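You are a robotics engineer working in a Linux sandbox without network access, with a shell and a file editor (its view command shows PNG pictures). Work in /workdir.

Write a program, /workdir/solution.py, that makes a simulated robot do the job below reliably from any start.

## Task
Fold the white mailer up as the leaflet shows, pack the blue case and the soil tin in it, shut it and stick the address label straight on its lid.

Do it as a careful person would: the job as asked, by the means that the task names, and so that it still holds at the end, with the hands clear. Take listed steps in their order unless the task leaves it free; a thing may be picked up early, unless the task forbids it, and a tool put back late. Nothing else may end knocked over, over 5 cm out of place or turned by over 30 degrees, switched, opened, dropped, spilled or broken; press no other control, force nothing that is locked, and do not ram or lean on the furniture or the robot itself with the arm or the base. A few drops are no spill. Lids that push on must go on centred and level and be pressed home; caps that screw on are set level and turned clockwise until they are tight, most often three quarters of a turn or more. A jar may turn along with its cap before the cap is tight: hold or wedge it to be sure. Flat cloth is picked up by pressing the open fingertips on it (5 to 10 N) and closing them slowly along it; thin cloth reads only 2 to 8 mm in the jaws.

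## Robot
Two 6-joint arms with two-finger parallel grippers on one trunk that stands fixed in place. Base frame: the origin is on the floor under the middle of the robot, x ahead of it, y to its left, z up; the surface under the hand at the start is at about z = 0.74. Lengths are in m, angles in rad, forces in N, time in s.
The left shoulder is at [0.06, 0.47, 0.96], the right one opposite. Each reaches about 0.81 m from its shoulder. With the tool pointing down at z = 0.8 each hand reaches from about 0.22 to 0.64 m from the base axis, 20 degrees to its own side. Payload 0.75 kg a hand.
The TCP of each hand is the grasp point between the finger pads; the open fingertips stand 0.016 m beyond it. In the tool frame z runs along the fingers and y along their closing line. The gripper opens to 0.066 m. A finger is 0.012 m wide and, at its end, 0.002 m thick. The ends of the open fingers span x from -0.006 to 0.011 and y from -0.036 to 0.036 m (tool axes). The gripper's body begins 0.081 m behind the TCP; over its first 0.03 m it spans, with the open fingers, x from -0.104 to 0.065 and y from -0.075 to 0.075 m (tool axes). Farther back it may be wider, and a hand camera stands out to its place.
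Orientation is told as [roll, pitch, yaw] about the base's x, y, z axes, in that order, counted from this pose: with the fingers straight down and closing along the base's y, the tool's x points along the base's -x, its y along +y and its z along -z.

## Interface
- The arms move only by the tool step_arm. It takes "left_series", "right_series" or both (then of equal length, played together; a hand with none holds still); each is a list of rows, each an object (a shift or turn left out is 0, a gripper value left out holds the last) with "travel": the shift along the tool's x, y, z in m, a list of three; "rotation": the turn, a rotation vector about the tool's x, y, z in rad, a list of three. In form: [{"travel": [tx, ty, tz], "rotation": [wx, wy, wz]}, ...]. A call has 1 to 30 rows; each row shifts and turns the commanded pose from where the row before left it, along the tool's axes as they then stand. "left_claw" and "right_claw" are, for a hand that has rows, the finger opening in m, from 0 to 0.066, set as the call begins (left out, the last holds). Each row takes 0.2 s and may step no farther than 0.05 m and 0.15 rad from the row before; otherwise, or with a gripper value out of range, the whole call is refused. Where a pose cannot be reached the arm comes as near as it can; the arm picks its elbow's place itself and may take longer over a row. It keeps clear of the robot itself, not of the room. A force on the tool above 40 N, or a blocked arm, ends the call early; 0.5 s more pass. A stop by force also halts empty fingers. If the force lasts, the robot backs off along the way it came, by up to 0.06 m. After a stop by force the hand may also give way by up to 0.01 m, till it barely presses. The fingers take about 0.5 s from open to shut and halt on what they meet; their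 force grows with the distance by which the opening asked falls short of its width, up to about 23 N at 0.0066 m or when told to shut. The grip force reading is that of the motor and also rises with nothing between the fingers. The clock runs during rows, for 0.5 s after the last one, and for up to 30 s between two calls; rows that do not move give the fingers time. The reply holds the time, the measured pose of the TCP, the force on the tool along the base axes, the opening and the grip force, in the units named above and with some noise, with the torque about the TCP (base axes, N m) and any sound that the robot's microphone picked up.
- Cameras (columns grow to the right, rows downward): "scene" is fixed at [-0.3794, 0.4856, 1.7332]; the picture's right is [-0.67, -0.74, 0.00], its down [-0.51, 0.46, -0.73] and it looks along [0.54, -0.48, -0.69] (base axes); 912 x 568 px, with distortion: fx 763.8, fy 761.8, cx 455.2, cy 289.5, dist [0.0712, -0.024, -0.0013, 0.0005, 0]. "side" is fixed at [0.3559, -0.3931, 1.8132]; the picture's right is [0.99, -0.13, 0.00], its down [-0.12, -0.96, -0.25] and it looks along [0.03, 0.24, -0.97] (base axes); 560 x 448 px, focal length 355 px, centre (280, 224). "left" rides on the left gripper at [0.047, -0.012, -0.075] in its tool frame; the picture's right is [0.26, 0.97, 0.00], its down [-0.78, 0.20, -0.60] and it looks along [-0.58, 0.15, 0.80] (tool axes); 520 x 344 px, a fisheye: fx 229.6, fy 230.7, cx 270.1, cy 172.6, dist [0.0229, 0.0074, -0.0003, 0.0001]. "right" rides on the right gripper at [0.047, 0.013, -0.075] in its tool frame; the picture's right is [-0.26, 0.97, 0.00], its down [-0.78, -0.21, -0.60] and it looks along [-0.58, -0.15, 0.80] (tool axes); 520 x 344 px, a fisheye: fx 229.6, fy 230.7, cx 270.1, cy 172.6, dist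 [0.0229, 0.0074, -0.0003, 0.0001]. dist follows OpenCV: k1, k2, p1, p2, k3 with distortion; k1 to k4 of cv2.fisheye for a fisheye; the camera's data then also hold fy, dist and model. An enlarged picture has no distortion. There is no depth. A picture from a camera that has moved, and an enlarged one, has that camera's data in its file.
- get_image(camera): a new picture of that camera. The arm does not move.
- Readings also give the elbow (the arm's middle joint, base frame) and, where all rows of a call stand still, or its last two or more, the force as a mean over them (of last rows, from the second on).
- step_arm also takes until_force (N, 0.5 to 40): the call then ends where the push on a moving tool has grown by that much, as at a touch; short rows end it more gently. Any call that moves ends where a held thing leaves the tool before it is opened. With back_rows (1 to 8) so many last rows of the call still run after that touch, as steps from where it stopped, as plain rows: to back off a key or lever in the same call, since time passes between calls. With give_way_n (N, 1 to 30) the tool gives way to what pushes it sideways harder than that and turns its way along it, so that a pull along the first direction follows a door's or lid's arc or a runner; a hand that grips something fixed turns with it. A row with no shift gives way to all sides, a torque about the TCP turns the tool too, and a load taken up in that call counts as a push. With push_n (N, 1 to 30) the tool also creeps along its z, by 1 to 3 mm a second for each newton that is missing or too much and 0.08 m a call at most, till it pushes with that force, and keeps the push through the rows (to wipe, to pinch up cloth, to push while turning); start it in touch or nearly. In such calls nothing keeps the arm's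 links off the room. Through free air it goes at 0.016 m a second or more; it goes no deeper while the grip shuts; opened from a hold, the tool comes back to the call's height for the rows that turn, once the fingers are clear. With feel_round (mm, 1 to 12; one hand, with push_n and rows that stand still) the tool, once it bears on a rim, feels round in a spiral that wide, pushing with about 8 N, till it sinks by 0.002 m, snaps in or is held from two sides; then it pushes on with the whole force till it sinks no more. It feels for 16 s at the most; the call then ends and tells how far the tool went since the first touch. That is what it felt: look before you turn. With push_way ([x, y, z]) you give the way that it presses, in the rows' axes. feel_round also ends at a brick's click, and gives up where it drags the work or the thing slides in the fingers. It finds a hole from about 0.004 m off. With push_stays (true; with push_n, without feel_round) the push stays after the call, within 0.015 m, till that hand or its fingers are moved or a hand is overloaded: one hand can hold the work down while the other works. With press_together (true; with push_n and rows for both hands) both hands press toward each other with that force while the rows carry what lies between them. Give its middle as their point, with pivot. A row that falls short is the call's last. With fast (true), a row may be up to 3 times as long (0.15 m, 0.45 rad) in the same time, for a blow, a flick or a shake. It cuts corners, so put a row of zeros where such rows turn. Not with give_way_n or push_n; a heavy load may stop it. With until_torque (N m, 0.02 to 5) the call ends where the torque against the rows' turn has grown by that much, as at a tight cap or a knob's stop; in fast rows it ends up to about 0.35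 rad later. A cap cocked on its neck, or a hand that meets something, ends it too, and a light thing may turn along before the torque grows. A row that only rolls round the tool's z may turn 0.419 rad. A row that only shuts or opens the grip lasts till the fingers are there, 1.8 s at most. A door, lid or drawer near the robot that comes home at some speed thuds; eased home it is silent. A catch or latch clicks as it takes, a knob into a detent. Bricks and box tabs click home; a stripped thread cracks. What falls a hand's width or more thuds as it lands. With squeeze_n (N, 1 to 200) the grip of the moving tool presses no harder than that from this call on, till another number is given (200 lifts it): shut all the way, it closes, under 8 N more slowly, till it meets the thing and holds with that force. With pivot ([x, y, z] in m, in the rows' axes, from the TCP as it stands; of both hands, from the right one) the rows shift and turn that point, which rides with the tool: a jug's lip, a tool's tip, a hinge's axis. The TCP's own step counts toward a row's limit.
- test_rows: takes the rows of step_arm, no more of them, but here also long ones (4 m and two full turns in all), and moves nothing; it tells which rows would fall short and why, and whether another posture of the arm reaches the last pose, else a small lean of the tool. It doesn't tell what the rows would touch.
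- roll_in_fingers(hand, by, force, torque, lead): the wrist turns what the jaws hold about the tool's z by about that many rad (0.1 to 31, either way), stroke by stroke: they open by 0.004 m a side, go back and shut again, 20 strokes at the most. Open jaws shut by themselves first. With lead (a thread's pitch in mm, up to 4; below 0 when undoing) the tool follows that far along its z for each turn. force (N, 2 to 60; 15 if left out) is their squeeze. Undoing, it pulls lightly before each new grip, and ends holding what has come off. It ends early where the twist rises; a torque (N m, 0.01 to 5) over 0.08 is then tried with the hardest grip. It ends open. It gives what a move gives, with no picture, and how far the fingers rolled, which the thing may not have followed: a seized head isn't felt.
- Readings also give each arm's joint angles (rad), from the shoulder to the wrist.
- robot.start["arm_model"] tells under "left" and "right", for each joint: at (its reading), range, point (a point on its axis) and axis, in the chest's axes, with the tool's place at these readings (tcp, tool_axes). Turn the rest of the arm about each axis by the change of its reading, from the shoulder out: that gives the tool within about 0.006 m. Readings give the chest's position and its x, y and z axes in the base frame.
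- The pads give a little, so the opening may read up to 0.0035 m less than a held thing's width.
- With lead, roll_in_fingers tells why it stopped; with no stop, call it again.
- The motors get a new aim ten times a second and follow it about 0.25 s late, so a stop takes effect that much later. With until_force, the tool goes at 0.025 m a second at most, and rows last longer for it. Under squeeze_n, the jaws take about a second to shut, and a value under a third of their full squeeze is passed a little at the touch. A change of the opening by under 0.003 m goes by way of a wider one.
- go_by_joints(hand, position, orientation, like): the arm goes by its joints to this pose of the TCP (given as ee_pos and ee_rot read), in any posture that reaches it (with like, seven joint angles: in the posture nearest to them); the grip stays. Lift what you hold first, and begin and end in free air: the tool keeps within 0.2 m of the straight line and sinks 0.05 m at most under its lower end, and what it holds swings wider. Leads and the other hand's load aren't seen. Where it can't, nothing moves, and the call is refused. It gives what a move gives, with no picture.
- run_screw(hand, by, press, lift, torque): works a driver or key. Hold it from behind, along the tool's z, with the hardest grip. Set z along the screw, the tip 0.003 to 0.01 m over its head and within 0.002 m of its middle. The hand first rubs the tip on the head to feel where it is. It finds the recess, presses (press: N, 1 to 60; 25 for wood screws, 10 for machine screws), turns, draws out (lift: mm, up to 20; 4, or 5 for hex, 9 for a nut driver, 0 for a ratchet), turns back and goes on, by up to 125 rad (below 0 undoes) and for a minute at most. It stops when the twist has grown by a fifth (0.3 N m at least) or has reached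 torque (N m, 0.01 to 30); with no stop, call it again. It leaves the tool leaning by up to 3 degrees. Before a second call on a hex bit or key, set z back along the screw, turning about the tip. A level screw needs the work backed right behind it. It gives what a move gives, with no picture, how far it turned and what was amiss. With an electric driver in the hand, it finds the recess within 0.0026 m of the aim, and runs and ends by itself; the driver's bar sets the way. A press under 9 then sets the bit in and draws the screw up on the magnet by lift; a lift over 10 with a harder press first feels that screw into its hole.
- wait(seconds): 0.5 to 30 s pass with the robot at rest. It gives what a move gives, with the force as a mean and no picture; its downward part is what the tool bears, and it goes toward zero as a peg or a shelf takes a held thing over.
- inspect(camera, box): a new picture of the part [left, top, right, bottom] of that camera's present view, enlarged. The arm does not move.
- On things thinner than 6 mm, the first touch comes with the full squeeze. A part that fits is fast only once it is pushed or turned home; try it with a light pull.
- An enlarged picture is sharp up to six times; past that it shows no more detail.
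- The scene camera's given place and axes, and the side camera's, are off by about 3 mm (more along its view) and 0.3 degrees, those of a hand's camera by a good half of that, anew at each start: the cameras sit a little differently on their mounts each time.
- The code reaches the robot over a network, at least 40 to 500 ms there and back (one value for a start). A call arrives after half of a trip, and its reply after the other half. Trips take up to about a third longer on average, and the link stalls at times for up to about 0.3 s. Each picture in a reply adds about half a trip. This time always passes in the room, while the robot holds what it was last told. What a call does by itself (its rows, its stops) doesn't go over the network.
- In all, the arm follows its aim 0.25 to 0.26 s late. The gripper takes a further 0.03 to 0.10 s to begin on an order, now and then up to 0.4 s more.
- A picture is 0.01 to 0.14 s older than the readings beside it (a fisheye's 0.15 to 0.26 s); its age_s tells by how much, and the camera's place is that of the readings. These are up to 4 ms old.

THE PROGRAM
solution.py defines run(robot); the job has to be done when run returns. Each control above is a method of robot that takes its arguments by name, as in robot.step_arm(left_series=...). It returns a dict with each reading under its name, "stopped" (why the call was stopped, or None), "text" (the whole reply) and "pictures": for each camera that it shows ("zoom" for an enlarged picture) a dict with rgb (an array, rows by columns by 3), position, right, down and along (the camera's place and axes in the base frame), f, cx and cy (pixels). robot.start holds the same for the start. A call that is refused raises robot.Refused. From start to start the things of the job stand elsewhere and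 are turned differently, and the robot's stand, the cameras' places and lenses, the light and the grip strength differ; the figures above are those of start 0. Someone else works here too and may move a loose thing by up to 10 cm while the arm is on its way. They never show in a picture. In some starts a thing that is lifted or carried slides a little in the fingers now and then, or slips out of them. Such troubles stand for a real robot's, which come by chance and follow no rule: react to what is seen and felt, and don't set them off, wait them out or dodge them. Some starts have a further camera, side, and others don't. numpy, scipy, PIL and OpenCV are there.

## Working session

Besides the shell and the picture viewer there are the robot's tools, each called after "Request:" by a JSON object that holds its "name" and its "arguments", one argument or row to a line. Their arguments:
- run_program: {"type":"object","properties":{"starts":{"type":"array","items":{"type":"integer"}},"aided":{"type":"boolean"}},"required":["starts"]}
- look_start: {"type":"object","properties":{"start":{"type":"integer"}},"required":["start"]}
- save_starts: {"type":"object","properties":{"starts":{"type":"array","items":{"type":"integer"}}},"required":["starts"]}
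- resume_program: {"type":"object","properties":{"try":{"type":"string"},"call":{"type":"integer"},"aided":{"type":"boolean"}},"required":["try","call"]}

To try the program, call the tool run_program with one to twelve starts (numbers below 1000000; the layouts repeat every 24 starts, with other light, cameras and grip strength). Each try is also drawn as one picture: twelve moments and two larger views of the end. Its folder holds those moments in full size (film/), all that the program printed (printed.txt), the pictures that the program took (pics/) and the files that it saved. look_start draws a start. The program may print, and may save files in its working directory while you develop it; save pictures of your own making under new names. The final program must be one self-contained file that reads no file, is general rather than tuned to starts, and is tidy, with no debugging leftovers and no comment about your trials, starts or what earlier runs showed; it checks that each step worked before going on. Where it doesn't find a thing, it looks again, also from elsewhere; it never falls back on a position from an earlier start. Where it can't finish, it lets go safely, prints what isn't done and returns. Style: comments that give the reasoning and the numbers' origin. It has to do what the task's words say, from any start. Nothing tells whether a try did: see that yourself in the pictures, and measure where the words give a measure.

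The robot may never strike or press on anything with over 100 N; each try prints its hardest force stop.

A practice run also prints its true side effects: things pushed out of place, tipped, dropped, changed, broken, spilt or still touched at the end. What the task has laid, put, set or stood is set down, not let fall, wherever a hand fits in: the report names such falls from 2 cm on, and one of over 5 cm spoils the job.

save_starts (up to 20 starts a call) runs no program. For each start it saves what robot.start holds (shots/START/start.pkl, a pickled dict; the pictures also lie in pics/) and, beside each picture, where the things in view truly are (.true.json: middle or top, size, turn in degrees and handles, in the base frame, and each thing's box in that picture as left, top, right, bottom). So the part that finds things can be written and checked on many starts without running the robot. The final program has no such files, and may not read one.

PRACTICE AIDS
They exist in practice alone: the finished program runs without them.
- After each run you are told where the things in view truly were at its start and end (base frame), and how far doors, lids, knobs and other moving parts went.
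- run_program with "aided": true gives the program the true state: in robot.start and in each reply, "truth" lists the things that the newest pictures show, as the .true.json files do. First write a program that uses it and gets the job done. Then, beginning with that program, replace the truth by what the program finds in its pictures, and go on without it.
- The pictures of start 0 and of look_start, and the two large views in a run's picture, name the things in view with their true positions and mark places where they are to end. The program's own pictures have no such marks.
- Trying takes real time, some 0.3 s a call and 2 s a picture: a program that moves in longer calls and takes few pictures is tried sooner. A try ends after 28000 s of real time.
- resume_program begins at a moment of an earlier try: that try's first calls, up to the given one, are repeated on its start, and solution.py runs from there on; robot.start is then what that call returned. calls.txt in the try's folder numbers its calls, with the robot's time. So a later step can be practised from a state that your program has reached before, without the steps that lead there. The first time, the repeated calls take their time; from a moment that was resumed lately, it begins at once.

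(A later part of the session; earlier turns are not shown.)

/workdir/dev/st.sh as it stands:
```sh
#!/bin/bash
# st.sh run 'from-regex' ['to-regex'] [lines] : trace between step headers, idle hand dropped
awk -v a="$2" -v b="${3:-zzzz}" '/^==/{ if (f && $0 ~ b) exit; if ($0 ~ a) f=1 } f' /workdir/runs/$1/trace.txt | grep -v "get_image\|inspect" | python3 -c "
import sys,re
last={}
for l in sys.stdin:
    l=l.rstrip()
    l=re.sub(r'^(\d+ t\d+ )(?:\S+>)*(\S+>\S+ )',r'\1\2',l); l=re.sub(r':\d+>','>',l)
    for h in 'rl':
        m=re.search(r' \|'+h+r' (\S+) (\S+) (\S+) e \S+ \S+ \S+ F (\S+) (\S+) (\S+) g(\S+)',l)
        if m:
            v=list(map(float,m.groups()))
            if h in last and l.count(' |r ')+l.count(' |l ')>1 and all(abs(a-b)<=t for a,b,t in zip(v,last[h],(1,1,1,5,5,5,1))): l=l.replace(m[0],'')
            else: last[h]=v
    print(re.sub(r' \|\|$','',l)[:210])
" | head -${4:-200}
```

Request:
{"name": "run_program", "arguments": {
  "starts": [14,3,0,13],
  "aided": true
}}

```text
start 14: the program ran to its end; ended at 966 s after 618 calls; force stops 1, the hardest at 40 N; side effects: none; picture: runs/085_start14/film.png
truly, at the start (base frame, m): white mailer middle [0.324, 0.005, 0.741], turned -89.0 degrees; blue case middle [0.468, -0.297, 0.757], turned 19.0 degrees; white mailer inside top [0.328, 0.005, 0.743], turned -89.0 degrees; soil tin middle [0.494, -0.37, 0.757], turned 19.0 degrees; address label middle [0.312, 0.359, 0.815], turned -76.0 degrees; white mailer left outer wall middle [0.322, 0.127, 0.741], turned to -0.0 degrees (shut 90.0, open 0.0); white mailer left back ear middle [0.409, 0.122, 0.741], turned to 0.0 degrees (shut 90.0, open 0.0); white mailer back wall middle [0.412, 0.006, 0.741],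 turned to -0.0 degrees (shut 90.0, open 0.0); white mailer left wall top middle [0.322, 0.16, 0.741], turned to 0.0 degrees (shut 90.0, open 0.0); white mailer left front ear middle [0.235, 0.12, 0.741], turned to -0.0 degrees (shut 90.0, open 0.0); white mailer front wall middle [0.236, 0.003, 0.741], turned to 0.0 degrees (shut 90.0, open 0.0); white mailer left inner wall middle [0.321, 0.191, 0.741], turned to 0.0 degrees (shut 90.0, open 0.0); white mailer left lid wing middle [0.498, 0.111, 0.741], turned to 0.0 degrees (shut 90.0, open 0.0); white mailer lid middle [0.498, 0.007, 0.741], turned to -0.0 degrees (shut 90.0, open 0.0); white mailer right outer wall middle [0.325, -0.118, 0.741], turned to -0.0 degrees (shut 90.0, open 0.0); white mailer right back ear middle [0.412, -0.11, 0.741], turned to 0.0 degrees (shut 90.0, open 0.0)
truly, at the end (base frame, m): white mailer middle [0.411, 0.015, 0.741], turned -98.0 degrees; blue case middle [0.393, 0.018, 0.752], turned 84.0 degrees; white mailer inside top [0.415, 0.014, 0.743], turned -98.0 degrees; soil tin middle [0.432, -0.011, 0.752], turned 37.0 degrees; address label middle [0.414, 0.013, 0.799], turned -98.0 degrees; label feeder middle [0.352, 0.368, 0.777], turned -76.0 degrees; outgoing samples board middle [0.484, -0.342, 0.744], turned 19.0 degrees; white mailer left wall top middle [0.423, 0.104, 0.8], turned to 80.6 degrees (shut 90.0, open 0.0); white mailer left front ear middle [0.39, 0.108, 0.769], turned to 89.5 degrees (shut 90.0, open 0.0); white mailer left outer wall middle [0.423, 0.108, 0.771], turned to 89.6 degrees (shut 90.0, open 0.0); white mailer left inner wall middle [0.422, 0.1, 0.772], turned to 98.6 degrees (shut 90.0, open 0.0); white mailer left lid wing middle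 [0.428, 0.091, 0.776], turned to 102.3 degrees (shut 90.0, open 0.0); white mailer right wall top middle [0.399, -0.075, 0.8], turned to 86.3 degrees (shut 90.0, open 0.0); white mailer left back ear middle [0.458, 0.099, 0.772], turned to 89.5 degrees (shut 90.0, open 0.0); white mailer right outer wall middle [0.398, -0.078, 0.771], turned to 89.5 degrees (shut 90.0, open 0.0); white mailer right front ear middle [0.366, -0.07, 0.769], turned to 89.5 degrees (shut 90.0, open 0.0)
truly, parts that move: white mailer left outer wall turns from 90 (shut) to 0 (open) degrees: -0 at the start, -0.1 to 90.6 on the way, 89.6 at the end; white mailer left back ear turns from 90 (shut) to 0 (open) degrees: 0 at the start, 0 to 164.3 on the way, 89.5 at the end; white mailer back wall turns from 90 (shut) to 0 (open) degrees: -0 at the start, -0.1 to 89.1 on the way, 84 at the end; white mailer left wall top turns from 90 (shut) to 0 (open) degrees: 0 at the start, -0.2 to 93.4 on the way, 80.6 at the end; white mailer left front ear turns from 90 (shut) to 0 (open) degrees: -0 at the start, -19.8 to 149.5 on the way, 89.5 at the end; white mailer front wall turns from 90 (shut) to 0 (open) degrees: 0 at the start, 0 to 143.4 on the way, 90.3 at the end; white mailer left inner wall turns from 90 (shut) to 0 (open) degrees: 0 at the start, 0 to 112 on the way, 98.6 at the end; white mailer left lid wing turns from 90 (shut) to 0 (open) degrees: 0 at the start, -1.3 to 172 on the way, 102.3 at the end
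Trying again to lift the front wall: stopped in row 6 (left hand): the force on the tool passed its limit at 40 N (the readings are from after the stop); the commanded pose is now the measured one.
   LOOK 392 18 -90 unsure err [ 1.  -0.5  0.5] L=84(97) agree 150/183 cpu 1.0 WRONG
   LOOK 393 16 -89 unsure err [ 1.  -0.7  0.1] L=84(91) agree 199/228 cpu 0.9 WRONG
END calls 618 t 966 pics 166 lO=90 lBE=90 BW=84 lR=81 lFE=90 FW=90 lI=99 lW=102 L=98 rO=90 rBE=90 rI=93 rR=86 rFE=90 rW=103 T=81

start 3: the program ran to its end; ended at 1054 s after 696 calls; force stops 1, the hardest at 40 N; side effects: none; picture: runs/085_start3/film.png
truly, at the start (base frame, m): white mailer middle [0.341, -0.035, 0.741], turned -88.0 degrees; blue case middle [0.56, -0.356, 0.757], turned 145.0 degrees; white mailer inside top [0.345, -0.035, 0.743], turned -88.0 degrees; soil tin middle [0.605, -0.292, 0.757], turned 145.0 degrees; address label middle [0.365, 0.363, 0.815], turned -86.0 degrees; white mailer left outer wall middle [0.337, 0.087, 0.741], turned to -0.0 degrees (shut 90.0, open 0.0); white mailer left wall top middle [0.336, 0.12, 0.741], turned to 0.0 degrees (shut 90.0, open 0.0); white mailer left inner wall middle [0.335, 0.152, 0.741], turned to 0.0 degrees (shut 90.0, open 0.0); white mailer left back ear middle [0.424, 0.083, 0.741], turned to 0.0 degrees (shut 90.0, open 0.0); white mailer left front ear middle [0.251, 0.078, 0.741], turned to -0.0 degrees (shut 90.0, open 0.0); white mailer back wall middle [0.429, -0.033, 0.741], turned to -0.0 degrees (shut 90.0, open 0.0); white mailer front wall middle [0.253, -0.038, 0.741], turned to -0.0 degrees (shut 90.0, open 0.0); white mailer left lid wing middle [0.513, 0.073, 0.741], turned to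 0.0 degrees (shut 90.0, open 0.0); white mailer lid middle [0.515, -0.03, 0.741], turned to -0.0 degrees (shut 90.0, open 0.0); white mailer right outer wall middle [0.344, -0.158, 0.741], turned to -0.0 degrees (shut 90.0, open 0.0); white mailer right back ear middle [0.431, -0.149, 0.741], turned to 0.0 degrees (shut 90.0, open 0.0)
truly, at the end (base frame, m): white mailer middle [0.416, -0.014, 0.741], turned -97.0 degrees; blue case middle [0.399, -0.009, 0.752], turned -95.0 degrees; white mailer inside top [0.419, -0.015, 0.743], turned -97.0 degrees; soil tin middle [0.44, -0.038, 0.752], turned 155.0 degrees; address label middle [0.418, -0.018, 0.799], turned -96.0 degrees; label feeder middle [0.405, 0.365, 0.777], turned -86.0 degrees; white mailer right wall top middle [0.405, -0.104, 0.8], turned to 86.2 degrees (shut 90.0, open 0.0); white mailer right outer wall middle [0.404, -0.107, 0.771], turned to 89.5 degrees (shut 90.0, open 0.0); white mailer right front ear middle [0.372, -0.1, 0.769], turned to 89.5 degrees (shut 90.0, open 0.0); white mailer right inner wall middle [0.405, -0.1, 0.771], turned to 93.1 degrees (shut 90.0, open 0.0); white mailer right back ear middle [0.44, -0.108, 0.772], turned to 89.5 degrees (shut 90.0, open 0.0); white mailer left wall top middle [0.426, 0.075, 0.8], turned to 85.1 degrees (shut 90.0, open 0.0); white mailer right lid wing middle [0.413, -0.092, 0.776], turned to 103.0 degrees (shut 90.0, open 0.0); white mailer left front ear middle [0.394, 0.079, 0.769], turned to 89.5 degrees (shut 90.0, open 0.0); outgoing samples board middle [0.587, -0.317, 0.744], turned 145.0 degrees; white mailer left outer wall middle [0.427, 0.079, 0.771], turned to 89.5 degrees (shut 90.0, open 0.0)
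truly, parts that move: white mailer left outer wall turns from 90 (shut) to 0 (open) degrees: -0 at the start, -0.2 to 90.5 on the way, 89.5 at the end; white mailer left wall top turns from 90 (shut) to 0 (open) degrees: 0 at the start, 0 to 97.6 on the way, 85.1 at the end; white mailer left inner wall turns from 90 (shut) to 0 (open) degrees: 0 at the start, 0 to 110.2 on the way, 94.2 at the end; white mailer left back ear turns from 90 (shut) to 0 (open) degrees: 0 at the start, 0 to 164.1 on the way, 89.5 at the end; white mailer left front ear turns from 90 (shut) to 0 (open) degrees: -0 at the start, -12.9 to 149.9 on the way, 89.5 at the end; white mailer back wall turns from 90 (shut) to 0 (open) degrees: -0 at the start, -0.4 to 89.1 on the way, 84.1 at the end; white mailer front wall turns from 90 (shut) to 0 (open) degrees: -0 at the start, -0 to 140.9 on the way, 90.5 at the end; white mailer left lid wing turns from 90 (shut) to 0 (open) degrees: 0 at the start, -2.8 to 172 on the way, 102.2 at the end
   FIND soil tin [ 559. -353.    8.] FAILED err [-43.4 -62.4   0. ] yaw 1
Trying again to pack the tin: the soil tin is not to be seen where it was.
== 419 t616 pack the tin #2
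   FIND soil tin [ 559. -353.    8.] FAILED err [-43.4 -62.4   0. ] yaw 1
Trying again to pack the tin: the soil tin is not to be seen where it was.
== 434 t634 pack the tin #3
   LOOK 397 -9 -86 unsure err [ 0.7  0.8 -0.1] L=82(92) agree 180/255 cpu 1.5 WRONG
END calls 696 t 1054 pics 205 lO=90 lR=85 lI=94 lBE=90 lFE=90 BW=84 FW=90 lW=102 L=98 rO=90 rBE=90 rI=93 rR=86 rFE=90 rW=103 T=81

start 0: the program ran to its end; ended at 1394 s after 997 calls; force stops 0; side effects: none; picture: runs/085_start0/film.png
truly, at the start (base frame, m): white mailer middle [0.439, -0.11, 0.741], turned 46.0 degrees; blue case middle [0.405, -0.456, 0.757], turned -154.0 degrees; white mailer inside top [0.436, -0.107, 0.743], turned 46.0 degrees; soil tin middle [0.371, -0.386, 0.757], turned -154.0 degrees; address label middle [0.311, 0.242, 0.815], turned -68.0 degrees; white mailer lid middle [0.314, 0.012, 0.741], turned to -0.0 degrees (shut 90.0, open 0.0); white mailer back wall middle [0.376, -0.048, 0.741], turned to -0.0 degrees (shut 90.0, open 0.0); white mailer right lid wing middle [0.385, 0.087, 0.741], turned to 0.0 degrees (shut 90.0, open 0.0); white mailer right back ear middle [0.458, 0.034, 0.741], turned to 0.0 degrees (shut 90.0, open 0.0); white mailer tuck flap middle [0.255, 0.07, 0.741], turned to -0.0 degrees (shut 90.0, open 0.0); white mailer left lid wing middle [0.241, -0.061, 0.741], turned to 0.0 degrees (shut 90.0, open 0.0); white mailer left back ear middle [0.296, -0.132, 0.741], turned to 0.0 degrees (shut 90.0, open 0.0); outgoing samples board middle [0.384, -0.413, 0.744], turned -154.0 degrees; white mailer right outer wall middle [0.524, -0.022, 0.741], turned to -0.0 degrees (shut 90.0, open 0.0); white mailer left inner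 wall middle [0.308, -0.244, 0.741], turned to 0.0 degrees (shut 90.0, open 0.0); white mailer right wall top middle [0.547, 0.001, 0.741], turned to 0.0 degrees (shut 90.0, open 0.0)
truly, at the end (base frame, m): white mailer middle [0.331, -0.028, 0.741], turned -88.0 degrees; blue case middle [0.314, -0.03, 0.752], turned -89.0 degrees; white mailer inside top [0.335, -0.028, 0.743], turned -88.0 degrees; soil tin middle [0.358, -0.05, 0.752], turned -108.0 degrees; address label middle [0.332, -0.028, 0.799], turned -88.0 degrees; label feeder middle [0.348, 0.256, 0.777], turned -68.0 degrees; outgoing samples board middle [0.384, -0.413, 0.744], turned -154.0 degrees; white mailer right wall top middle [0.334, -0.118, 0.8], turned to 80.6 degrees (shut 90.0, open 0.0); white mailer right outer wall middle [0.334, -0.122, 0.771], turned to 89.6 degrees (shut 90.0, open 0.0); white mailer right front ear middle [0.302, -0.119, 0.769], turned to 89.5 degrees (shut 90.0, open 0.0); white mailer right inner wall middle [0.334, -0.115, 0.772], turned to 98.6 degrees (shut 90.0, open 0.0); white mailer right back ear middle [0.368, -0.117, 0.77], turned to 89.5 degrees (shut 90.0, open 0.0); white mailer right lid wing middle [0.336, -0.105, 0.776], turned to 103.2 degrees (shut 90.0, open 0.0); white mailer left wall top middle [0.328, 0.062, 0.8], turned to 81.1 degrees (shut 90.0, open 0.0); white mailer left outer wall middle [0.328, 0.065, 0.771], turned to 89.6 degrees (shut 90.0, open 0.0); white mailer left back ear middle [0.361, 0.063, 0.77], turned to 89.5 degrees (shut 90.0, open 0.0)
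truly, parts that move: white mailer lid turns from 90 (shut) to 0 (open) degrees: -0 at the start, -0.8 to 98.8 on the way, 93.6 at the end; white mailer back wall turns from 90 (shut) to 0 (open) degrees: -0 at the start, -0.1 to 89.1 on the way, 88.7 at the end; white mailer right lid wing turns from 90 (shut) to 0 (open) degrees: 0 at the start, -3.4 to 172 on the way, 103.2 at the end; white mailer right back ear turns from 90 (shut) to 0 (open) degrees: 0 at the start, 0 to 167.3 on the way, 89.5 at the end; white mailer tuck flap turns from 90 (shut) to 0 (open) degrees: -0 at the start, -0.1 to 115.9 on the way, 85.7 at the end; white mailer left lid wing turns from 90 (shut) to 0 (open) degrees: 0 at the start, -1.1 to 172 on the way, 102.4 at the end; white mailer left back ear turns from 90 (shut) to 0 (open) degrees: 0 at the start, 0 to 162.7 on the way, 89.5 at the end; white mailer right outer wall turns from 90 (shut) to 0 (open) degrees: -0 at the start, -0.2 to 91.1 on the way, 89.6 at the end
Trying again to lift the right back ear: the mailer will not slide to its place.
== 204 t253 lift the right back ear #2
Trying again to lift the right back ear: right hand out of reach, approached as far as the arm can: row 4 (row 4: the arm would meet the robot's body; short by 0.004 m and 0.035 rad).
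== 344 t398 lift the right back ear #3
   LOOK 427 16 -90 unsure err [ 0.5 -0.2  0.2] L=82(97) agree 183/217 cpu 1.0 WRONG
   LOOK 334 -30 -88 unsure err [ 0.5 -0.2  0.5] L=83(91) agree 183/218 cpu 1.7 WRONG
HALT at wipe the label down
END calls 997 t 1393 pics 311 L=94 BW=89 rW=103 rBE=90 T=86 lW=102 lBE=90 rO=90 lI=98 rR=81 lR=81 lFE=90 lO=90 FW=91 rFE=90 rI=99

start 13: the program ran to its end; ended at 1248 s after 675 calls; force stops 0; side effects: none; picture: runs/085_start13/film.png
truly, at the start (base frame, m): white mailer middle [0.303, 0.08, 0.741], turned -92.0 degrees; blue case middle [0.457, -0.148, 0.757], turned 87.0 degrees; white mailer inside top [0.307, 0.08, 0.743], turned -92.0 degrees; soil tin middle [0.535, -0.152, 0.757], turned 87.0 degrees; address label middle [0.306, 0.436, 0.815], turned -78.0 degrees; white mailer right back ear middle [0.385, -0.04, 0.741], turned to 0.0 degrees (shut 90.0, open 0.0); white mailer right wall top middle [0.297, -0.075, 0.741], turned to 0.0 degrees (shut 90.0, open 0.0); white mailer right outer wall middle [0.298, -0.043, 0.741], turned to -0.0 degrees (shut 90.0, open 0.0); white mailer right inner wall middle [0.296, -0.107, 0.741], turned to 0.0 degrees (shut 90.0, open 0.0); white mailer left back ear middle [0.395, 0.192, 0.741], turned to 0.0 degrees (shut 90.0, open 0.0); white mailer right lid wing middle [0.474, -0.031, 0.741], turned to 0.0 degrees (shut 90.0, open 0.0); white mailer left inner wall middle [0.311, 0.266, 0.741], turned to 0.0 degrees (shut 90.0, open 0.0); white mailer left wall top middle [0.31, 0.234, 0.741], turned to 0.0 degrees (shut 90.0, open 0.0); white mailer right front ear middle [0.212, -0.033, 0.741], turned to -0.0 degrees (shut 90.0, open 0.0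); white mailer left outer wall middle [0.308, 0.202, 0.741], turned to -0.0 degrees (shut 90.0, open 0.0); white mailer back wall middle [0.391, 0.076, 0.741], turned to -0.0 degrees (shut 90.0, open 0.0)
truly, at the end (base frame, m): white mailer middle [0.411, 0.031, 0.741], turned -83.0 degrees; blue case middle [0.396, 0.03, 0.752], turned 97.0 degrees; white mailer inside top [0.415, 0.032, 0.743], turned -83.0 degrees; soil tin middle [0.44, 0.013, 0.752], turned 94.0 degrees; address label middle [0.411, 0.026, 0.799], turned -83.0 degrees; label feeder middle [0.346, 0.445, 0.777], turned -78.0 degrees; white mailer left wall top middle [0.399, 0.121, 0.8], turned to 83.7 degrees (shut 90.0, open 0.0); white mailer left outer wall middle [0.399, 0.124, 0.771], turned to 89.5 degrees (shut 90.0, open 0.0); white mailer left inner wall middle [0.4, 0.117, 0.772], turned to 95.5 degrees (shut 90.0, open 0.0); white mailer left back ear middle [0.435, 0.125, 0.772], turned to 89.5 degrees (shut 90.0, open 0.0); white mailer left lid wing middle [0.408, 0.109, 0.776], turned to 102.4 degrees (shut 90.0, open 0.0); outgoing samples board middle [0.505, -0.15, 0.744], turned 87.0 degrees; white mailer right wall top middle [0.422, -0.058, 0.8], turned to 89.5 degrees (shut 90.0, open 0.0); white mailer right front ear middle [0.39, -0.062, 0.769], turned to 89.5 degrees (shut 90.0, open 0.0); white mailer right outer wall middle [0.422, -0.062, 0.771], turned to 89.5 degrees (shut 90.0, open 0.0); white mailer right inner wall middle [0.421, -0.055, 0.771], turned to 89.8 degrees (shut 90.0, open 0.0)
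truly, parts that move: white mailer right back ear turns from 90 (shut) to 0 (open) degrees: 0 at the start, 0 to 164.1 on the way, 89.5 at the end; white mailer right wall top turns from 90 (shut) to 0 (open) degrees: 0 at the start, 0 to 93.2 on the way, 89.5 at the end; white mailer right outer wall turns from 90 (shut) to 0 (open) degrees: -0 at the start, -0.2 to 90.6 on the way, 89.5 at the end; white mailer right inner wall turns from 90 (shut) to 0 (open) degrees: 0 at the start, 0 to 110.2 on the way, 89.8 at the end; white mailer left back ear turns from 90 (shut) to 0 (open) degrees: 0 at the start, 0 to 168.4 on the way, 89.5 at the end; white mailer right lid wing turns from 90 (shut) to 0 (open) degrees: 0 at the start, -2.7 to 172 on the way, 102.9 at the end; white mailer left inner wall turns from 90 (shut) to 0 (open) degrees: 0 at the start, 0 to 111.2 on the way, 95.5 at the end; white mailer left wall top turns from 90 (shut) to 0 (open) degrees: 0 at the start, 0 to 90.6 on the way, 83.7 at the end
   LOOK 391 36 -74 unsure err [-0.6 -0.3 -0.4] L=24(98) agree 106/124 cpu 1.1 WRONG
   LOOK 391 33 -73 unsure err [-0.3 -0.2 -0. ] L=35(93) agree 95/124 cpu 1.2 WRONG
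END calls 675 t 1248 pics 186 rBE=90 rR=90 rO=90 rI=90 lBE=90 rW=103 lI=96 lR=84 rFE=90 lO=90 BW=84 lW=102 lFE=90 L=98 FW=91 T=81
```

View /workdir/runs/085_start14/film.png

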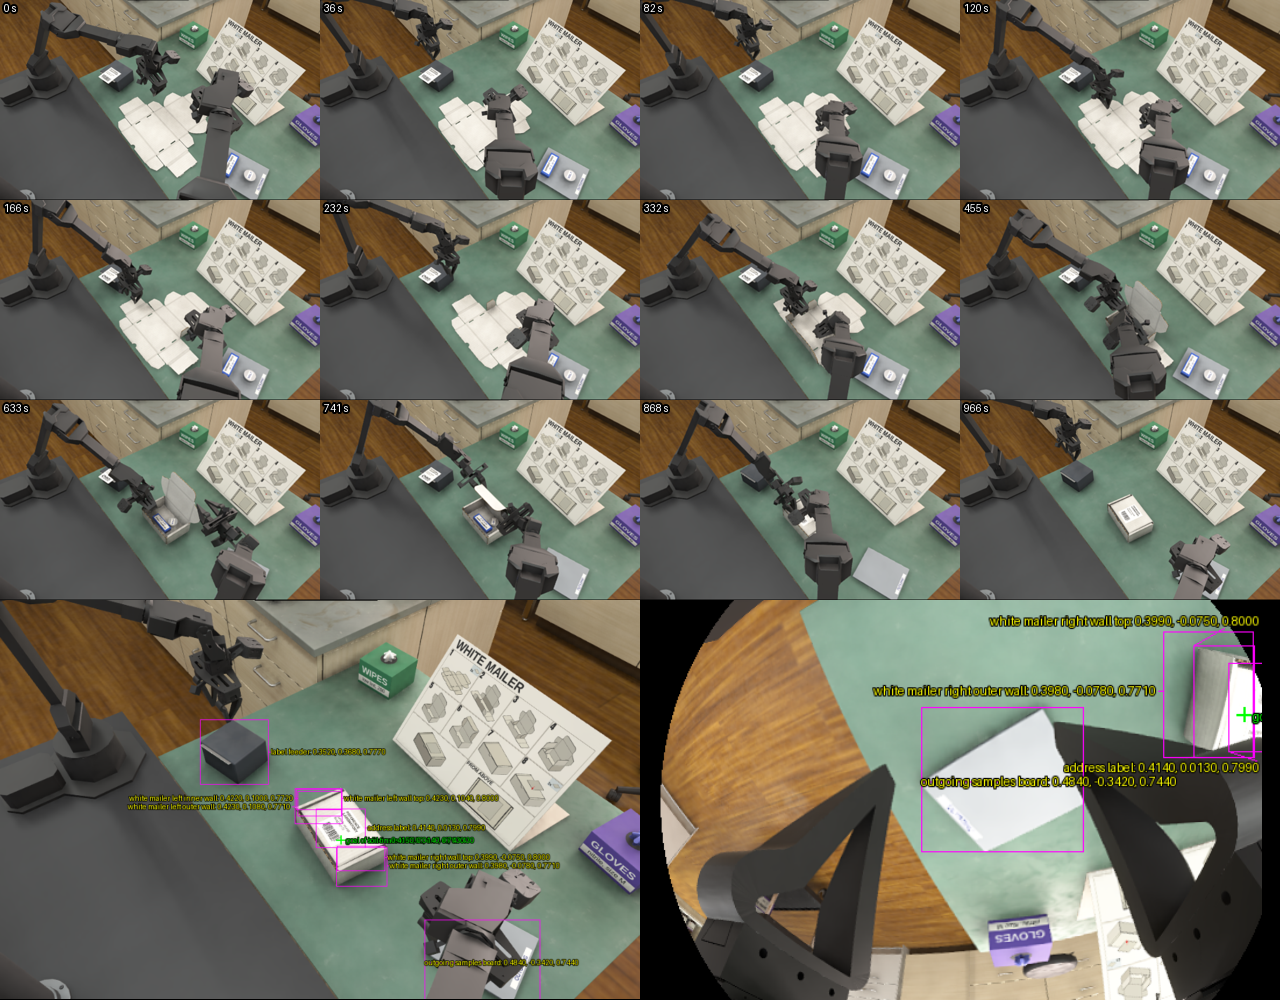

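```bash
cd /workdir; for s in 14 3 0 13; do echo "--- $s"; grep -E '^==|SETBACK|FAILED|WRONG|FIND' runs/085_start$s/trace.txt | cut -c1-130 | awk '{printf "%s; ", $0} END{print ""}' | sed 's/== //g; s/  */ /g'; done; dev/st.sh 085_start14 'shut the lid' 'END' 120 | cut -c1-200
```

```text
--- 14
41 t70 lift the right back ear; 55 t95 lift the right side wall; 69 t112 fold the right back ear; 90 t140 lift the left back ear; 105 t160 lift the left side wall; 120 t178 fold the left back ear; 143 t208 lift the front wall; 156 t232 slid to 376 -21 -90 cpu 5; SETBACK stopped in row 6 (left hand): the force on the tool passed its limit at 40 N (the readings are from after the stop); th; 174 t260 fold the front wall; 197 t308 fold the left front ear; 217 t339 fold the right front ear; 237 t373 roll one side wall; 296 t460 roll the other side wall; 308 t476 slid to 392 20 -90 cpu 3; 349 t532 pack the case; FIND blue case [ 473.5 -324.5 8. ] err [-0.7 -0.6 0. ] yaw -1; FIND blue case [ 473.5 -323. 8. ] err [-0.7 0.9 0. ] yaw 1; FIND blue case [370.5 22.4 3. ] err [ 0.3 -0.8 0. ] yaw -1; 382 t576 pack the tin; FIND soil tin [ 493. -369.5 8. ] err [-0.2 -0.6 0. ] yaw -14; FIND soil tin [ 493. -369.5 8. ] err [-0.2 -0.6 0. ] yaw -14; FIND soil tin [411.9 -4.4 3. ] err [-1.3 -1.5 0. ] yaw -43; 415 t621 crease the tuck flap; 437 t655 crease the wings and the lid; 487 t753 shut the lid; LOOK 392 18 -90 unsure err [ 1. -0.5 0.5] L=84(97) agree 150/183 cpu 1.0 WRONG; 514 t798 square the walls; LOOK 393 16 -89 unsure err [ 1. -0.7 0.1] L=84(91) agree 199/228 cpu 0.9 WRONG; 537 t833 stick the label on; FIND address label [311.5 362. 75. ] err [ 0.3 -0.1 0. ] yaw 0; 569 t882 wipe the label down; 
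--- 3
41 t70 lift the right back ear; 56 t96 lift the right side wall; 71 t114 fold the right back ear; 93 t143 lift the left back ear; 107 t167 slid to 360 16 -80 cpu 4; 121 t185 lift the left side wall; 134 t201 fold the left back ear; 157 t234 lift the front wall; 172 t255 fold the front wall; 196 t302 fold the left front ear; 219 t336 fold the right front ear; 241 t371 roll one side wall; 253 t393 slid to 380 -25 -90 cpu 5; 320 t480 roll the other side wall; 332 t496 slid to 349 9 -90 cpu 3; 373 t548 pack the case; FIND blue case [ 559. -353. 8.] err [1.6 1.6 0. ] yaw 1; FIND blue case [331.2 13.6 3. ] err [-0.2 -0.8 0. ] yaw 0; 404 t594 pack the tin; FIND soil tin [ 559. -353. 8.] FAILED err [-43.4 -62.4 0. ] yaw 1; SETBACK the soil tin is not to be seen where it was; 419 t616 pack the tin #2; FIND soil tin [ 559. -353. 8.] FAILED err [-43.4 -62.4 0. ] yaw 1; SETBACK the soil tin is not to be seen where it was; 434 t634 pack the tin #3; FIND soil tin [ 605.5 -291.5 8. ] err [ 3.1 -0.9 0. ] yaw 35; FIND soil tin [ 604. -288.5 8. ] err [1.6 2.1 0. ] yaw 35; FIND soil tin [373.6 -11.9 3. ] err [-0.7 -1.3 0. ] yaw 20; 477 t684 crease the tuck flap; 501 t724 crease the wings and the lid; 515 t747 slid to 390 0 -90 cpu 4; 564 t839 shut the lid; 586 t876 square the walls; LOOK 397 -9 -86 unsure err [ 0.7 0.8 -0.1] L=82(92) agree 180/255 cpu 1.5 WRONG; 610 t914 stick the label on; FIND address label [359.5 366.5 75. ] err [-2.9 2.1 0. ] yaw 0; 647 t975 wipe the label down; 
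--- 0
41 t71 lift the right back ear; SETBACK the mailer will not slide to its place; 204 t253 lift the right back ear #2; SETBACK right hand out of reach, approached as far as the arm can: row 4 (row 4: the arm would meet the robot's body; short by ; 344 t398 lift the right back ear #3; 359 t421 lift the right side wall; 373 t439 fold the right back ear; 396 t470 lift the left back ear; 421 t505 slid to 294 -110 -90 cpu 3; 436 t530 lift the left side wall; 476 t578 slid to 371 -80 -90 cpu 4; 489 t595 fold the left back ear; 503 t614 slid to 383 -61 -80 cpu 3; 525 t647 lift the front wall; 538 t666 fold the front wall; 561 t713 fold the left front ear; 583 t747 fold the right front ear; 603 t780 roll one side wall; 616 t805 slid to 319 -92 -90 cpu 4; 679 t889 roll the other side wall; 718 t936 slid to 420 20 -101 cpu 5; 763 t996 pack the case; FIND blue case [ 406. -456.5 8. ] err [-1.2 -0.4 0. ] yaw 0; FIND blue case [401.4 21.5 3. ] err [1.2 0.5 0. ] yaw -2; 793 t1043 pack the tin; FIND soil tin [ 371.5 -386. 8. ] err [-1.7 0.1 0. ] yaw -26; FIND soil tin [ 371.5 -386. 8. ] err [-1.7 0.1 0. ] yaw -26; FIND soil tin [437.3 -6.9 3. ] err [-0.9 -0.8 0. ] yaw -60; 825 t1090 crease the tuck flap; 848 t1126 crease the wings and the lid; 895 t1219 shut the lid; LOOK 427 16 -90 unsure err [ 0.5 -0.2 0.2] L=82(97) agree 183/217 cpu 1.0 WRONG; 924 t1266 square the walls; 942 t1300 slid to 333 -29 -89 cpu 2; LOOK 334 -30 -88 unsure err [ 0.5 -0.2 0.5] L=83(91) agree 183/218 cpu 1.7 WRONG; 966 t1340 stick the label on; FIND address label [314.5 242. 75. ] err [1.3 0.1 0. ] yaw 0; 997 t1393 wipe the label down; 
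--- 13
41 t82 lift the right back ear; 59 t120 slid to 294 101 -90 cpu 4; 73 t144 lift the right side wall; 88 t168 fold the right back ear; 111 t204 lift the left back ear; 124 t226 lift the left side wall; 137 t246 fold the left back ear; 160 t281 lift the front wall; 172 t311 slid to 350 129 -110 cpu 4; 185 t331 fold the front wall; 208 t387 fold the left front ear; 234 t435 slid to 322 99 -90 cpu 5; 256 t478 fold the right front ear; 277 t517 roll one side wall; 339 t622 roll the other side wall; 353 t646 slid to 380 40 -80 cpu 3; 395 t712 pack the case; FIND blue case [ 457. -147.5 8. ] err [-0.4 0.8 0. ] yaw 1; FIND blue case [363. 33.6 3. ] err [-0.3 -2.1 0. ] yaw 0; 434 t773 pack the tin; FIND soil tin [ 535. -152. 8.] err [-0.4 0.3 0. ] yaw -87; FIND soil tin [ 535. -150.5 8. ] err [-0.4 1.8 0. ] yaw -87; FIND soil tin [408.5 20.9 3. ] err [-0.9 1.3 0. ] yaw 85; 469 t842 crease the tuck flap; 493 t886 crease the wings and the lid; 542 t992 shut the lid; LOOK 391 36 -74 unsure err [-0.6 -0.3 -0.4] L=24(98) agree 106/124 cpu 1.1 WRONG; 570 t1045 square the walls; LOOK 391 33 -73 unsure err [-0.3 -0.2 -0. ] L=35(93) agree 95/124 cpu 1.2 WRONG; 594 t1093 stick the label on; FIND address label [307. 437. 75.] err [0.6 1.3 0. ] yaw 0; 627 t1159 wipe the label down; 
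== 487 t753 shut the lid
   way 0
488 t760 approach>fly:936 |r -14 -1 225 e 1 1 1 F 4 -3 0 g0.0
489 t764 approach>fly:936 |l -53 83 148 e -1 2 0 F 0 1 2 g0.0
   LOOK 392 18 -91 unsure err [ 0.9 -1.3  0.3] agree 114/173 cpu 0.6
493 t766 approach>arrive:902 |l -53 82 148 e -1 1 -1 F -2 -4 0 g0.0
494 t767 approach>arrive:906 |l -53 83 149 e -1 1 0 F -3 -5 0 g0.0
495 t768 approach>arrive:906 |l -54 82 147 e -2 0 -1 F 3 4 -1 g0.0
496 t769 shut>arrive:902 |r -15 -2 193 e 0 -1 0 F 0 1 1 g0.0 |l -33 64 100 e -1 0 0 F 0 1 0 g0.0
497 t772 shut:1596 |r -12 -25 153 e 3 4 0 F -3 1 1 g0.0 |l -33 51 96 e -1 1 -1 F 2 5 0 g0.0 || L=37 T=72
498 t774 shut:1596 |r -12 -42 101 e 3 5 -3 F -1 -3 3 g0.0 |l -34 39 90 e -2 1 1 F 2 6 2 g0.0 || L=56 T=108
499 t776 shut:1596 |r -10 -42 84 e 5 7 -3 F -1 -3 0 g0.0 |l -34 36 86 e -2 2 0 F 1 6 4 g0.0 || L=63 T=116
500 t777 shut:1596 |r -10 -46 68 e 5 5 -3 F 0 -4 0 g0.0 |l -34 30 78 e -2 0 -3 F 1 5 6 g0.0 || L=76
501 t778 shut:1596 |r -11 -47 57 e 4 6 -2 F 0 -4 1 g0.0 |l -35 29 74 e -3 0 -3 F 1 5 6 g0.0 || L=83
502 t780 shut:1601 |r -10 -54 56 e 5 5 -5 F -7 4 -4 g0.0 |l -36 25 66 e -4 -1 -1 F 0 3 13 g0.0 || box 393 16 -90 FW=83 L=94 T=106
503 t781 shut:1602 |r -15 -87 83 e 0 1 -1 F -3 1 -1 g0.0 |l -35 22 63 e -3 -3 -1 F 1 0 15 g0.0 || L=99 T=88
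504 t783 shut:1604 |r 25 -88 134 e 0 0 1 F -4 1 -1 g0.0 |l -93 27 144 e -1 2 1 F 2 3 -1 g0.0 || L=97 T=81
505 t785 withdraw>fly:936 |r 210 -20 172 e 0 0 2 F -2 2 -1 g0.0
506 t789 park>fly:936 |l -332 -66 193 e 0 0 3 F 1 3 1 g65.8
   LOOK 392 18 -90 unsure err [ 1.  -0.5  0.5] L=84(97) agree 150/183 cpu 1.0 WRONG
509 t794 review>fly:936 |r 209 0 178 e -1 1 -2 F 2 -2 0 g66.0
510 t798 review>fly:936 |l -211 1 177 e -1 1 -3 F -3 -3 0 g65.8
   LOOK 392 19 -90 err [ 1.2 -0.1  0.2] L=91(97?) agree 326/405 cpu 0.6
== 514 t798 square the walls
   way 0
515 t803 approach>fly:936 |r 1 -86 99 e 1 -1 -1 F 0 0 1 g0.0
516 t807 approach>fly:936 |l 0 86 102 e 0 1 2 F -4 -5 1 g0.0
   LOOK 392 20 -90 err [1.1 0.7 0.4] agree 111/136 cpu 0.2
520 t809 approach>arrive:902 |r 0 -85 101 e 0 0 1 F 3 -1 0 g0.0 |l 1 86 102 e 1 1 2 F 4 5 -1 g0.0
521 t810 approach>arrive:906 |l -2 86 99 e -2 1 -1 F 3 5 -1 g0.0
522 t811 approach>arrive:906 |l -2 84 96 e -2 -1 -4 F -1 1 -1 g0.0
523 t812 square_up>arrive:902 |r 3 -80 45 e 3 0 0 F 1 0 2 g0.0 |l 0 80 47 e 0 0 2 F 0 1 1 g0.0
524 t813 square_up>arrive:906 |r 0 -80 44 e 0 0 -1 F 3 -1 1 g0.0 |l 0 79 44 e 0 -1 -1 F -4 -4 0 g0.0
525 t816 square_up:1615 |r 2 -66 46 e 2 1 1 F 7 -13 2 g0.0 |l -1 67 41 e -1 0 -4 F 1 15 -1 g0.0 || box 393 17 -88 BW=89 FW=91 L=91 T=89
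526 t817 square_up:1617 |r -1 -86 46 e -1 -1 -1 F -3 2 -1 g0.0 |l 0 87 48 e 0 2 1 F -5 -6 1 g0.0 || box 393 14 -89
527 t818 square_up>lift:1070 |r -2 -86 102 e -2 -1 0 F 0 0 -2 g0.0 |l 1 87 101 e 1 2 -1 F 0 -1 -1 g0.0
528 t821 withdraw>fly:936 |r 208 -20 171 e -2 0 1 F -2 2 -1 g0.0
529 t824 withdraw>fly:936 |l -210 19 170 e 0 -1 0 F 1 3 0 g0.0
   LOOK 393 16 -89 unsure err [ 1.  -0.7  0.1] L=84(91) agree 199/228 cpu 0.9 WRONG
532 t829 review>fly:936 |r 210 -2 179 e 0 0 -1 F 1 -3 0 g65.8
533 t833 review>fly:936 |l -209 3 180 e 1 1 0 F 0 0 -2 g65.8
   LOOK 393 16 -89 err [ 0.9 -0.3  0.1] L=86(91?) agree 385/435 cpu 0.6
== 537 t833 stick the label on
   way 0
538 t839 fetch_label>fly:936 |l -397 -129 119 e 2 -2 1 F -1 1 1 g22.1
   FIND address label [311.5 362.   75. ] err [ 0.3 -0.1  0. ] yaw 0
542 t841 fetch_label>arrive:902 |l -392 -130 74 e 1 -2 1 F 1 -1 2 g22.1
543 t842 fetch_label>arrive:906 |l -394 -126 72 e -1 2 -1 F 0 0 2 g22.1
544 t844 fetch_label>arrive:906 |l -394 -127 73 e -1 1 0 F 0 1 -2 g22.1
545 t845 fetch_label:1641 |l -359 -118 73 e 0 1 0 F -1 1 -1 g22.1
546 t847 fetch_label:1642 |l -357 -118 77 e 2 1 4 F -4 0 17 g0.8
547 t848 fetch_label:1644 |l -356 -128 82 e 1 2 -1 F 0 2 -2 g0.0
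548 t850 fetch_label:1645 |l -355 -136 133 e 0 2 0 F 0 2 -2 g0.0
550 t855 approach>fly:936 |l -8 -38 121 e -1 1 -3 F -3 -1 1 g0.0
551 t859 approach>fly:936 |r 90 0 120 e -2 0 1 F 0 0 2 g0.0
   LOOK 394 17 -90 err [ 1.5 -0.  -0.1] agree 170/233 cpu 0.3
555 t860 approach>arrive:902 |l -7 -38 123 e 0 1 -2 F 2 2 -1 g0.0
556 t862 approach>arrive:906 |l -8 -39 123 e -1 0 -1 F 1 1 -2 g0.0
557 t862 approach>arrive:906 |l -7 -38 124 e 0 1 -1 F -2 -1 2 g0.0
558 t863 lay_label>arrive:902 |l -7 -39 111 e 0 0 1 F -2 -1 1 g0.0
559 t867 lay_label:1662 |l -17 -38 66 e 1 1 1 F 1 0 2 g0.0
560 t868 lay_label:1663 |r 22 -2 99 e 0 -2 0 F 3 -2 0 g0.0
561 t869 lay_label>press:1061 |r 21 0 67 e -1 0 -1 F -1 1 1 g0.0
562 t870 lay_label>press:1062 |r 21 0 61 e -1 0 1 F 0 -1 8 g0.0 || L=93 T=86
563 t872 lay_label:1666 |l -18 -39 68 e 0 0 0 F 1 1 -3 g9.9 || box 393 16 -89
564 t874 lay_label:1667 |l -77 -53 99 e 1 1 0 F 3 1 -3 g9.9
565 t876 lay_label>lift:1070 |r 21 0 107 e -1 0 -3 F -1 0 -1 g0.0
566 t878 withdraw>fly:936 |r 209 1 168 e -1 1 -2 F -3 2 -1 g0.0
567 t882 park>fly:936 |l -334 -63 189 e 0 -2 -1 F 0 0 -2 g65.8
   LOOK 394 19 -89 err [1.7 0.  0.1] agree 121/150 cpu 0.2
== 569 t882 wipe the label down
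   way 0
570 t889 approach>fly:936 |l -1 0 100 e -1 0 0 F -5 -2 -1 g0.0
571 t896 approach>fly:936 |r 123 -22 133 e 35 -12 26 F 0 0 0 g0.0
572 t901 approach>fly:936 |r 89 -10 105 e 1 0 -2 F 0 0 1 g0.0
   LOOK 394 18 -89 err [ 1.4 -0.3  0.2] agree 154/204 cpu 0.4
576 t902 approach>arrive:902 |r 88 -10 107 e 0 0 0 F 1 0 -2 g0.0 |l 1 1 98 e 1 1 -1 F 5 3 0 g0.0
577 t903 approach>arrive:906 |l 1 0 98 e 1 0 -1 F 4 2 0 g0.0
578 t904 wipe_label>press:1061 |r 89 -11 69 e 1 -1 -1 F -1 0 2 g0.0
579 t906 wipe_label>press:1062 |r 89 -13 63 e 1 -3 1 F 3 -4 19 g0.0
580 t907 wipe_label:1687 |l 1 -1 70 e 1 -1 -2 F 1 0 2 g0.0
581 t908 wipe_label:1688 |l -1 -2 59 e -1 -2 0 F 0 -1 12 g0.0
582 t909 wipe_label:1689 |l -5 7 60 e -5 7 0 F -6 -4 6 g65.0 || box 395 15 -90 BW=86 L=96 T=83
583 t910 wipe_label:1690 |l 1 -2 74 e 1 -2 -1 F -1 0 -2 g65.5
584 t912 wipe_label:1687 |l -2 13 71 e -2 1 -1 F -5 -3 0 g0.0
585 t913 wipe_label:1688 |l -2 11 60 e -2 -1 0 F -2 0 11 g0.0
586 t914 wipe_label:1689 |r 90 -11 63 e 2 -1 1 F 5 -5 22 g0.0 |l -3 16 60 e -3 4 0 F -7 -3 5 g65.5 || box 397 14 -91 BW=84 L=98 T=80
587 t915 wipe_label:1690 |l 1 10 75 e 1 -2 0 F 1 1 -1 g66.0
588 t916 wipe_label:1687 |l 0 24 71 e 0 0 -1 F -4 -3 0 g0.0
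589 t918 wipe_label:1688 |l -2 22 60 e -2 -2 0 F -3 -2 9 g0.0
590 t919 wipe_label:1689 |l -5 26 60 e -5 2 1 F -6 -3 5 g65.5
591 t920 wipe_label:1690 |l 1 21 74 e 1 -3 -1 F -1 -1 -2 g66.0
592 t921 wipe_label:1687 |l 0 33 73 e 0 -2 2 F -5 -4 1 g0.0
593 t922 wipe_label:1688 |l -1 32 60 e -1 -3 0 F 0 0 9 g0.0
594 t924 wipe_label:1689 |l -5 40 60 e -5 5 1 F -6 -4 4 g65.5 || box 402 12 -93
595 t925 wipe_label:1690 |l 1 34 74 e 1 -1 0 F 0 1 -2 g66.0
596 t926 wipe_label:1687 |l 0 -15 72 e 0 -3 0 F 3 2 -1 g0.0
597 t928 wipe_label:1688 |l -1 -15 58 e -1 -3 -1 F 0 0 8 g0.0
598 t929 wipe_label:1689 |r 91 -9 63 e 3 1 1 F 5 -4 20 g0.0 |l -6 -9 59 e -6 3 -1 F -5 -3 5 g65.5 || box 404 11 -94
599 t930 wipe_label:1690 |l -1 -13 74 e -1 -1 -1 F -1 0 -1 g66.0
600 t931 wipe_label:1687 |l 0 -25 72 e 0 -1 1 F 3 3 -1 g0.0
601 t932 wipe_label:1688 |l -3 -27 57 e -3 -3 -2 F 0 0 8 g0.0
602 t934 wipe_label:1689 |r 93 -7 63 e 5 3 1 F 5 -3 20 g0.0 |l -6 -20 58 e -6 4 -1 F -4 -2 3 g65.8 || box 407 9 -94 rI=93 rR=86
603 t934 wipe_label:1690 |l -1 -25 76 e -1 -1 2 F -1 0 -2 g66.0
604 t936 wipe_label:1687 |l 0 -38 72 e 0 -3 1 F 4 3 -1 g0.0
605 t937 wipe_label:1688 |l -2 -38 56 e -2 -3 -4 F 0 -1 4 g0.0
606 t939 wipe_label:1689 |r 91 -7 63 e 3 3 1 F 1 0 17 g0.0 |l -1 -38 56 e -1 -3 -3 F -3 -3 2 g16.4 || box 408 11 -95
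607 t940 wipe_label:1690 |r 89 -8 63 e 1 2 1 F -2 -1 16 g0.0 |l 1 -35 76 e 1 0 2 F 2 2 0 g65.5 || box 411 15 -98 tilt2
608 t941 wipe_label>lift:1070 |r 89 -11 102 e 1 -1 0 F 0 0 -2 g0.0 |l -1 -36 115 e -1 -1 1 F 0 0 -2 g65.5
609 t948 park>fly:936 |r 368 -68 191 e 0 0 1 F -1 2 0 g66.0
610 t950 withdraw>fly:936 |l -210 -21 171 e 0 -1 1 F 3 2 0 g65.5
   LOOK 411 18 -97 unsure err [ 1.3 -0.3  0.6] agree 83/131 cpu 0.3
612 t954 review>fly:936 |r 209 28 179 e 0 1 -1 F 2 -2 -1 g66.0
613 t958 review>fly:936 |l -208 -29 178 e 0 -2 -2 F -1 -5 -1 g65.5
   LOOK 414 18 -97 err [4.2 0.  0.5] agree 233/331 cpu 0.3
617 t962 park>fly:936 |r 376 -34 191 e 0 1 1 F -2 2 1 g66.0
618 t966 park>fly:936 |l -318 -126 191 e 0 0 1 F 1 2 0 g65.5
END calls 618 t 966 pics 166 lO=90 lBE=90 BW=84 lR=81 lFE=90 FW=90 lI=99 lW=102 L=98 rO=90 rBE=90 rI=93 rR=86 rFE=90 rW=103 T=81
```

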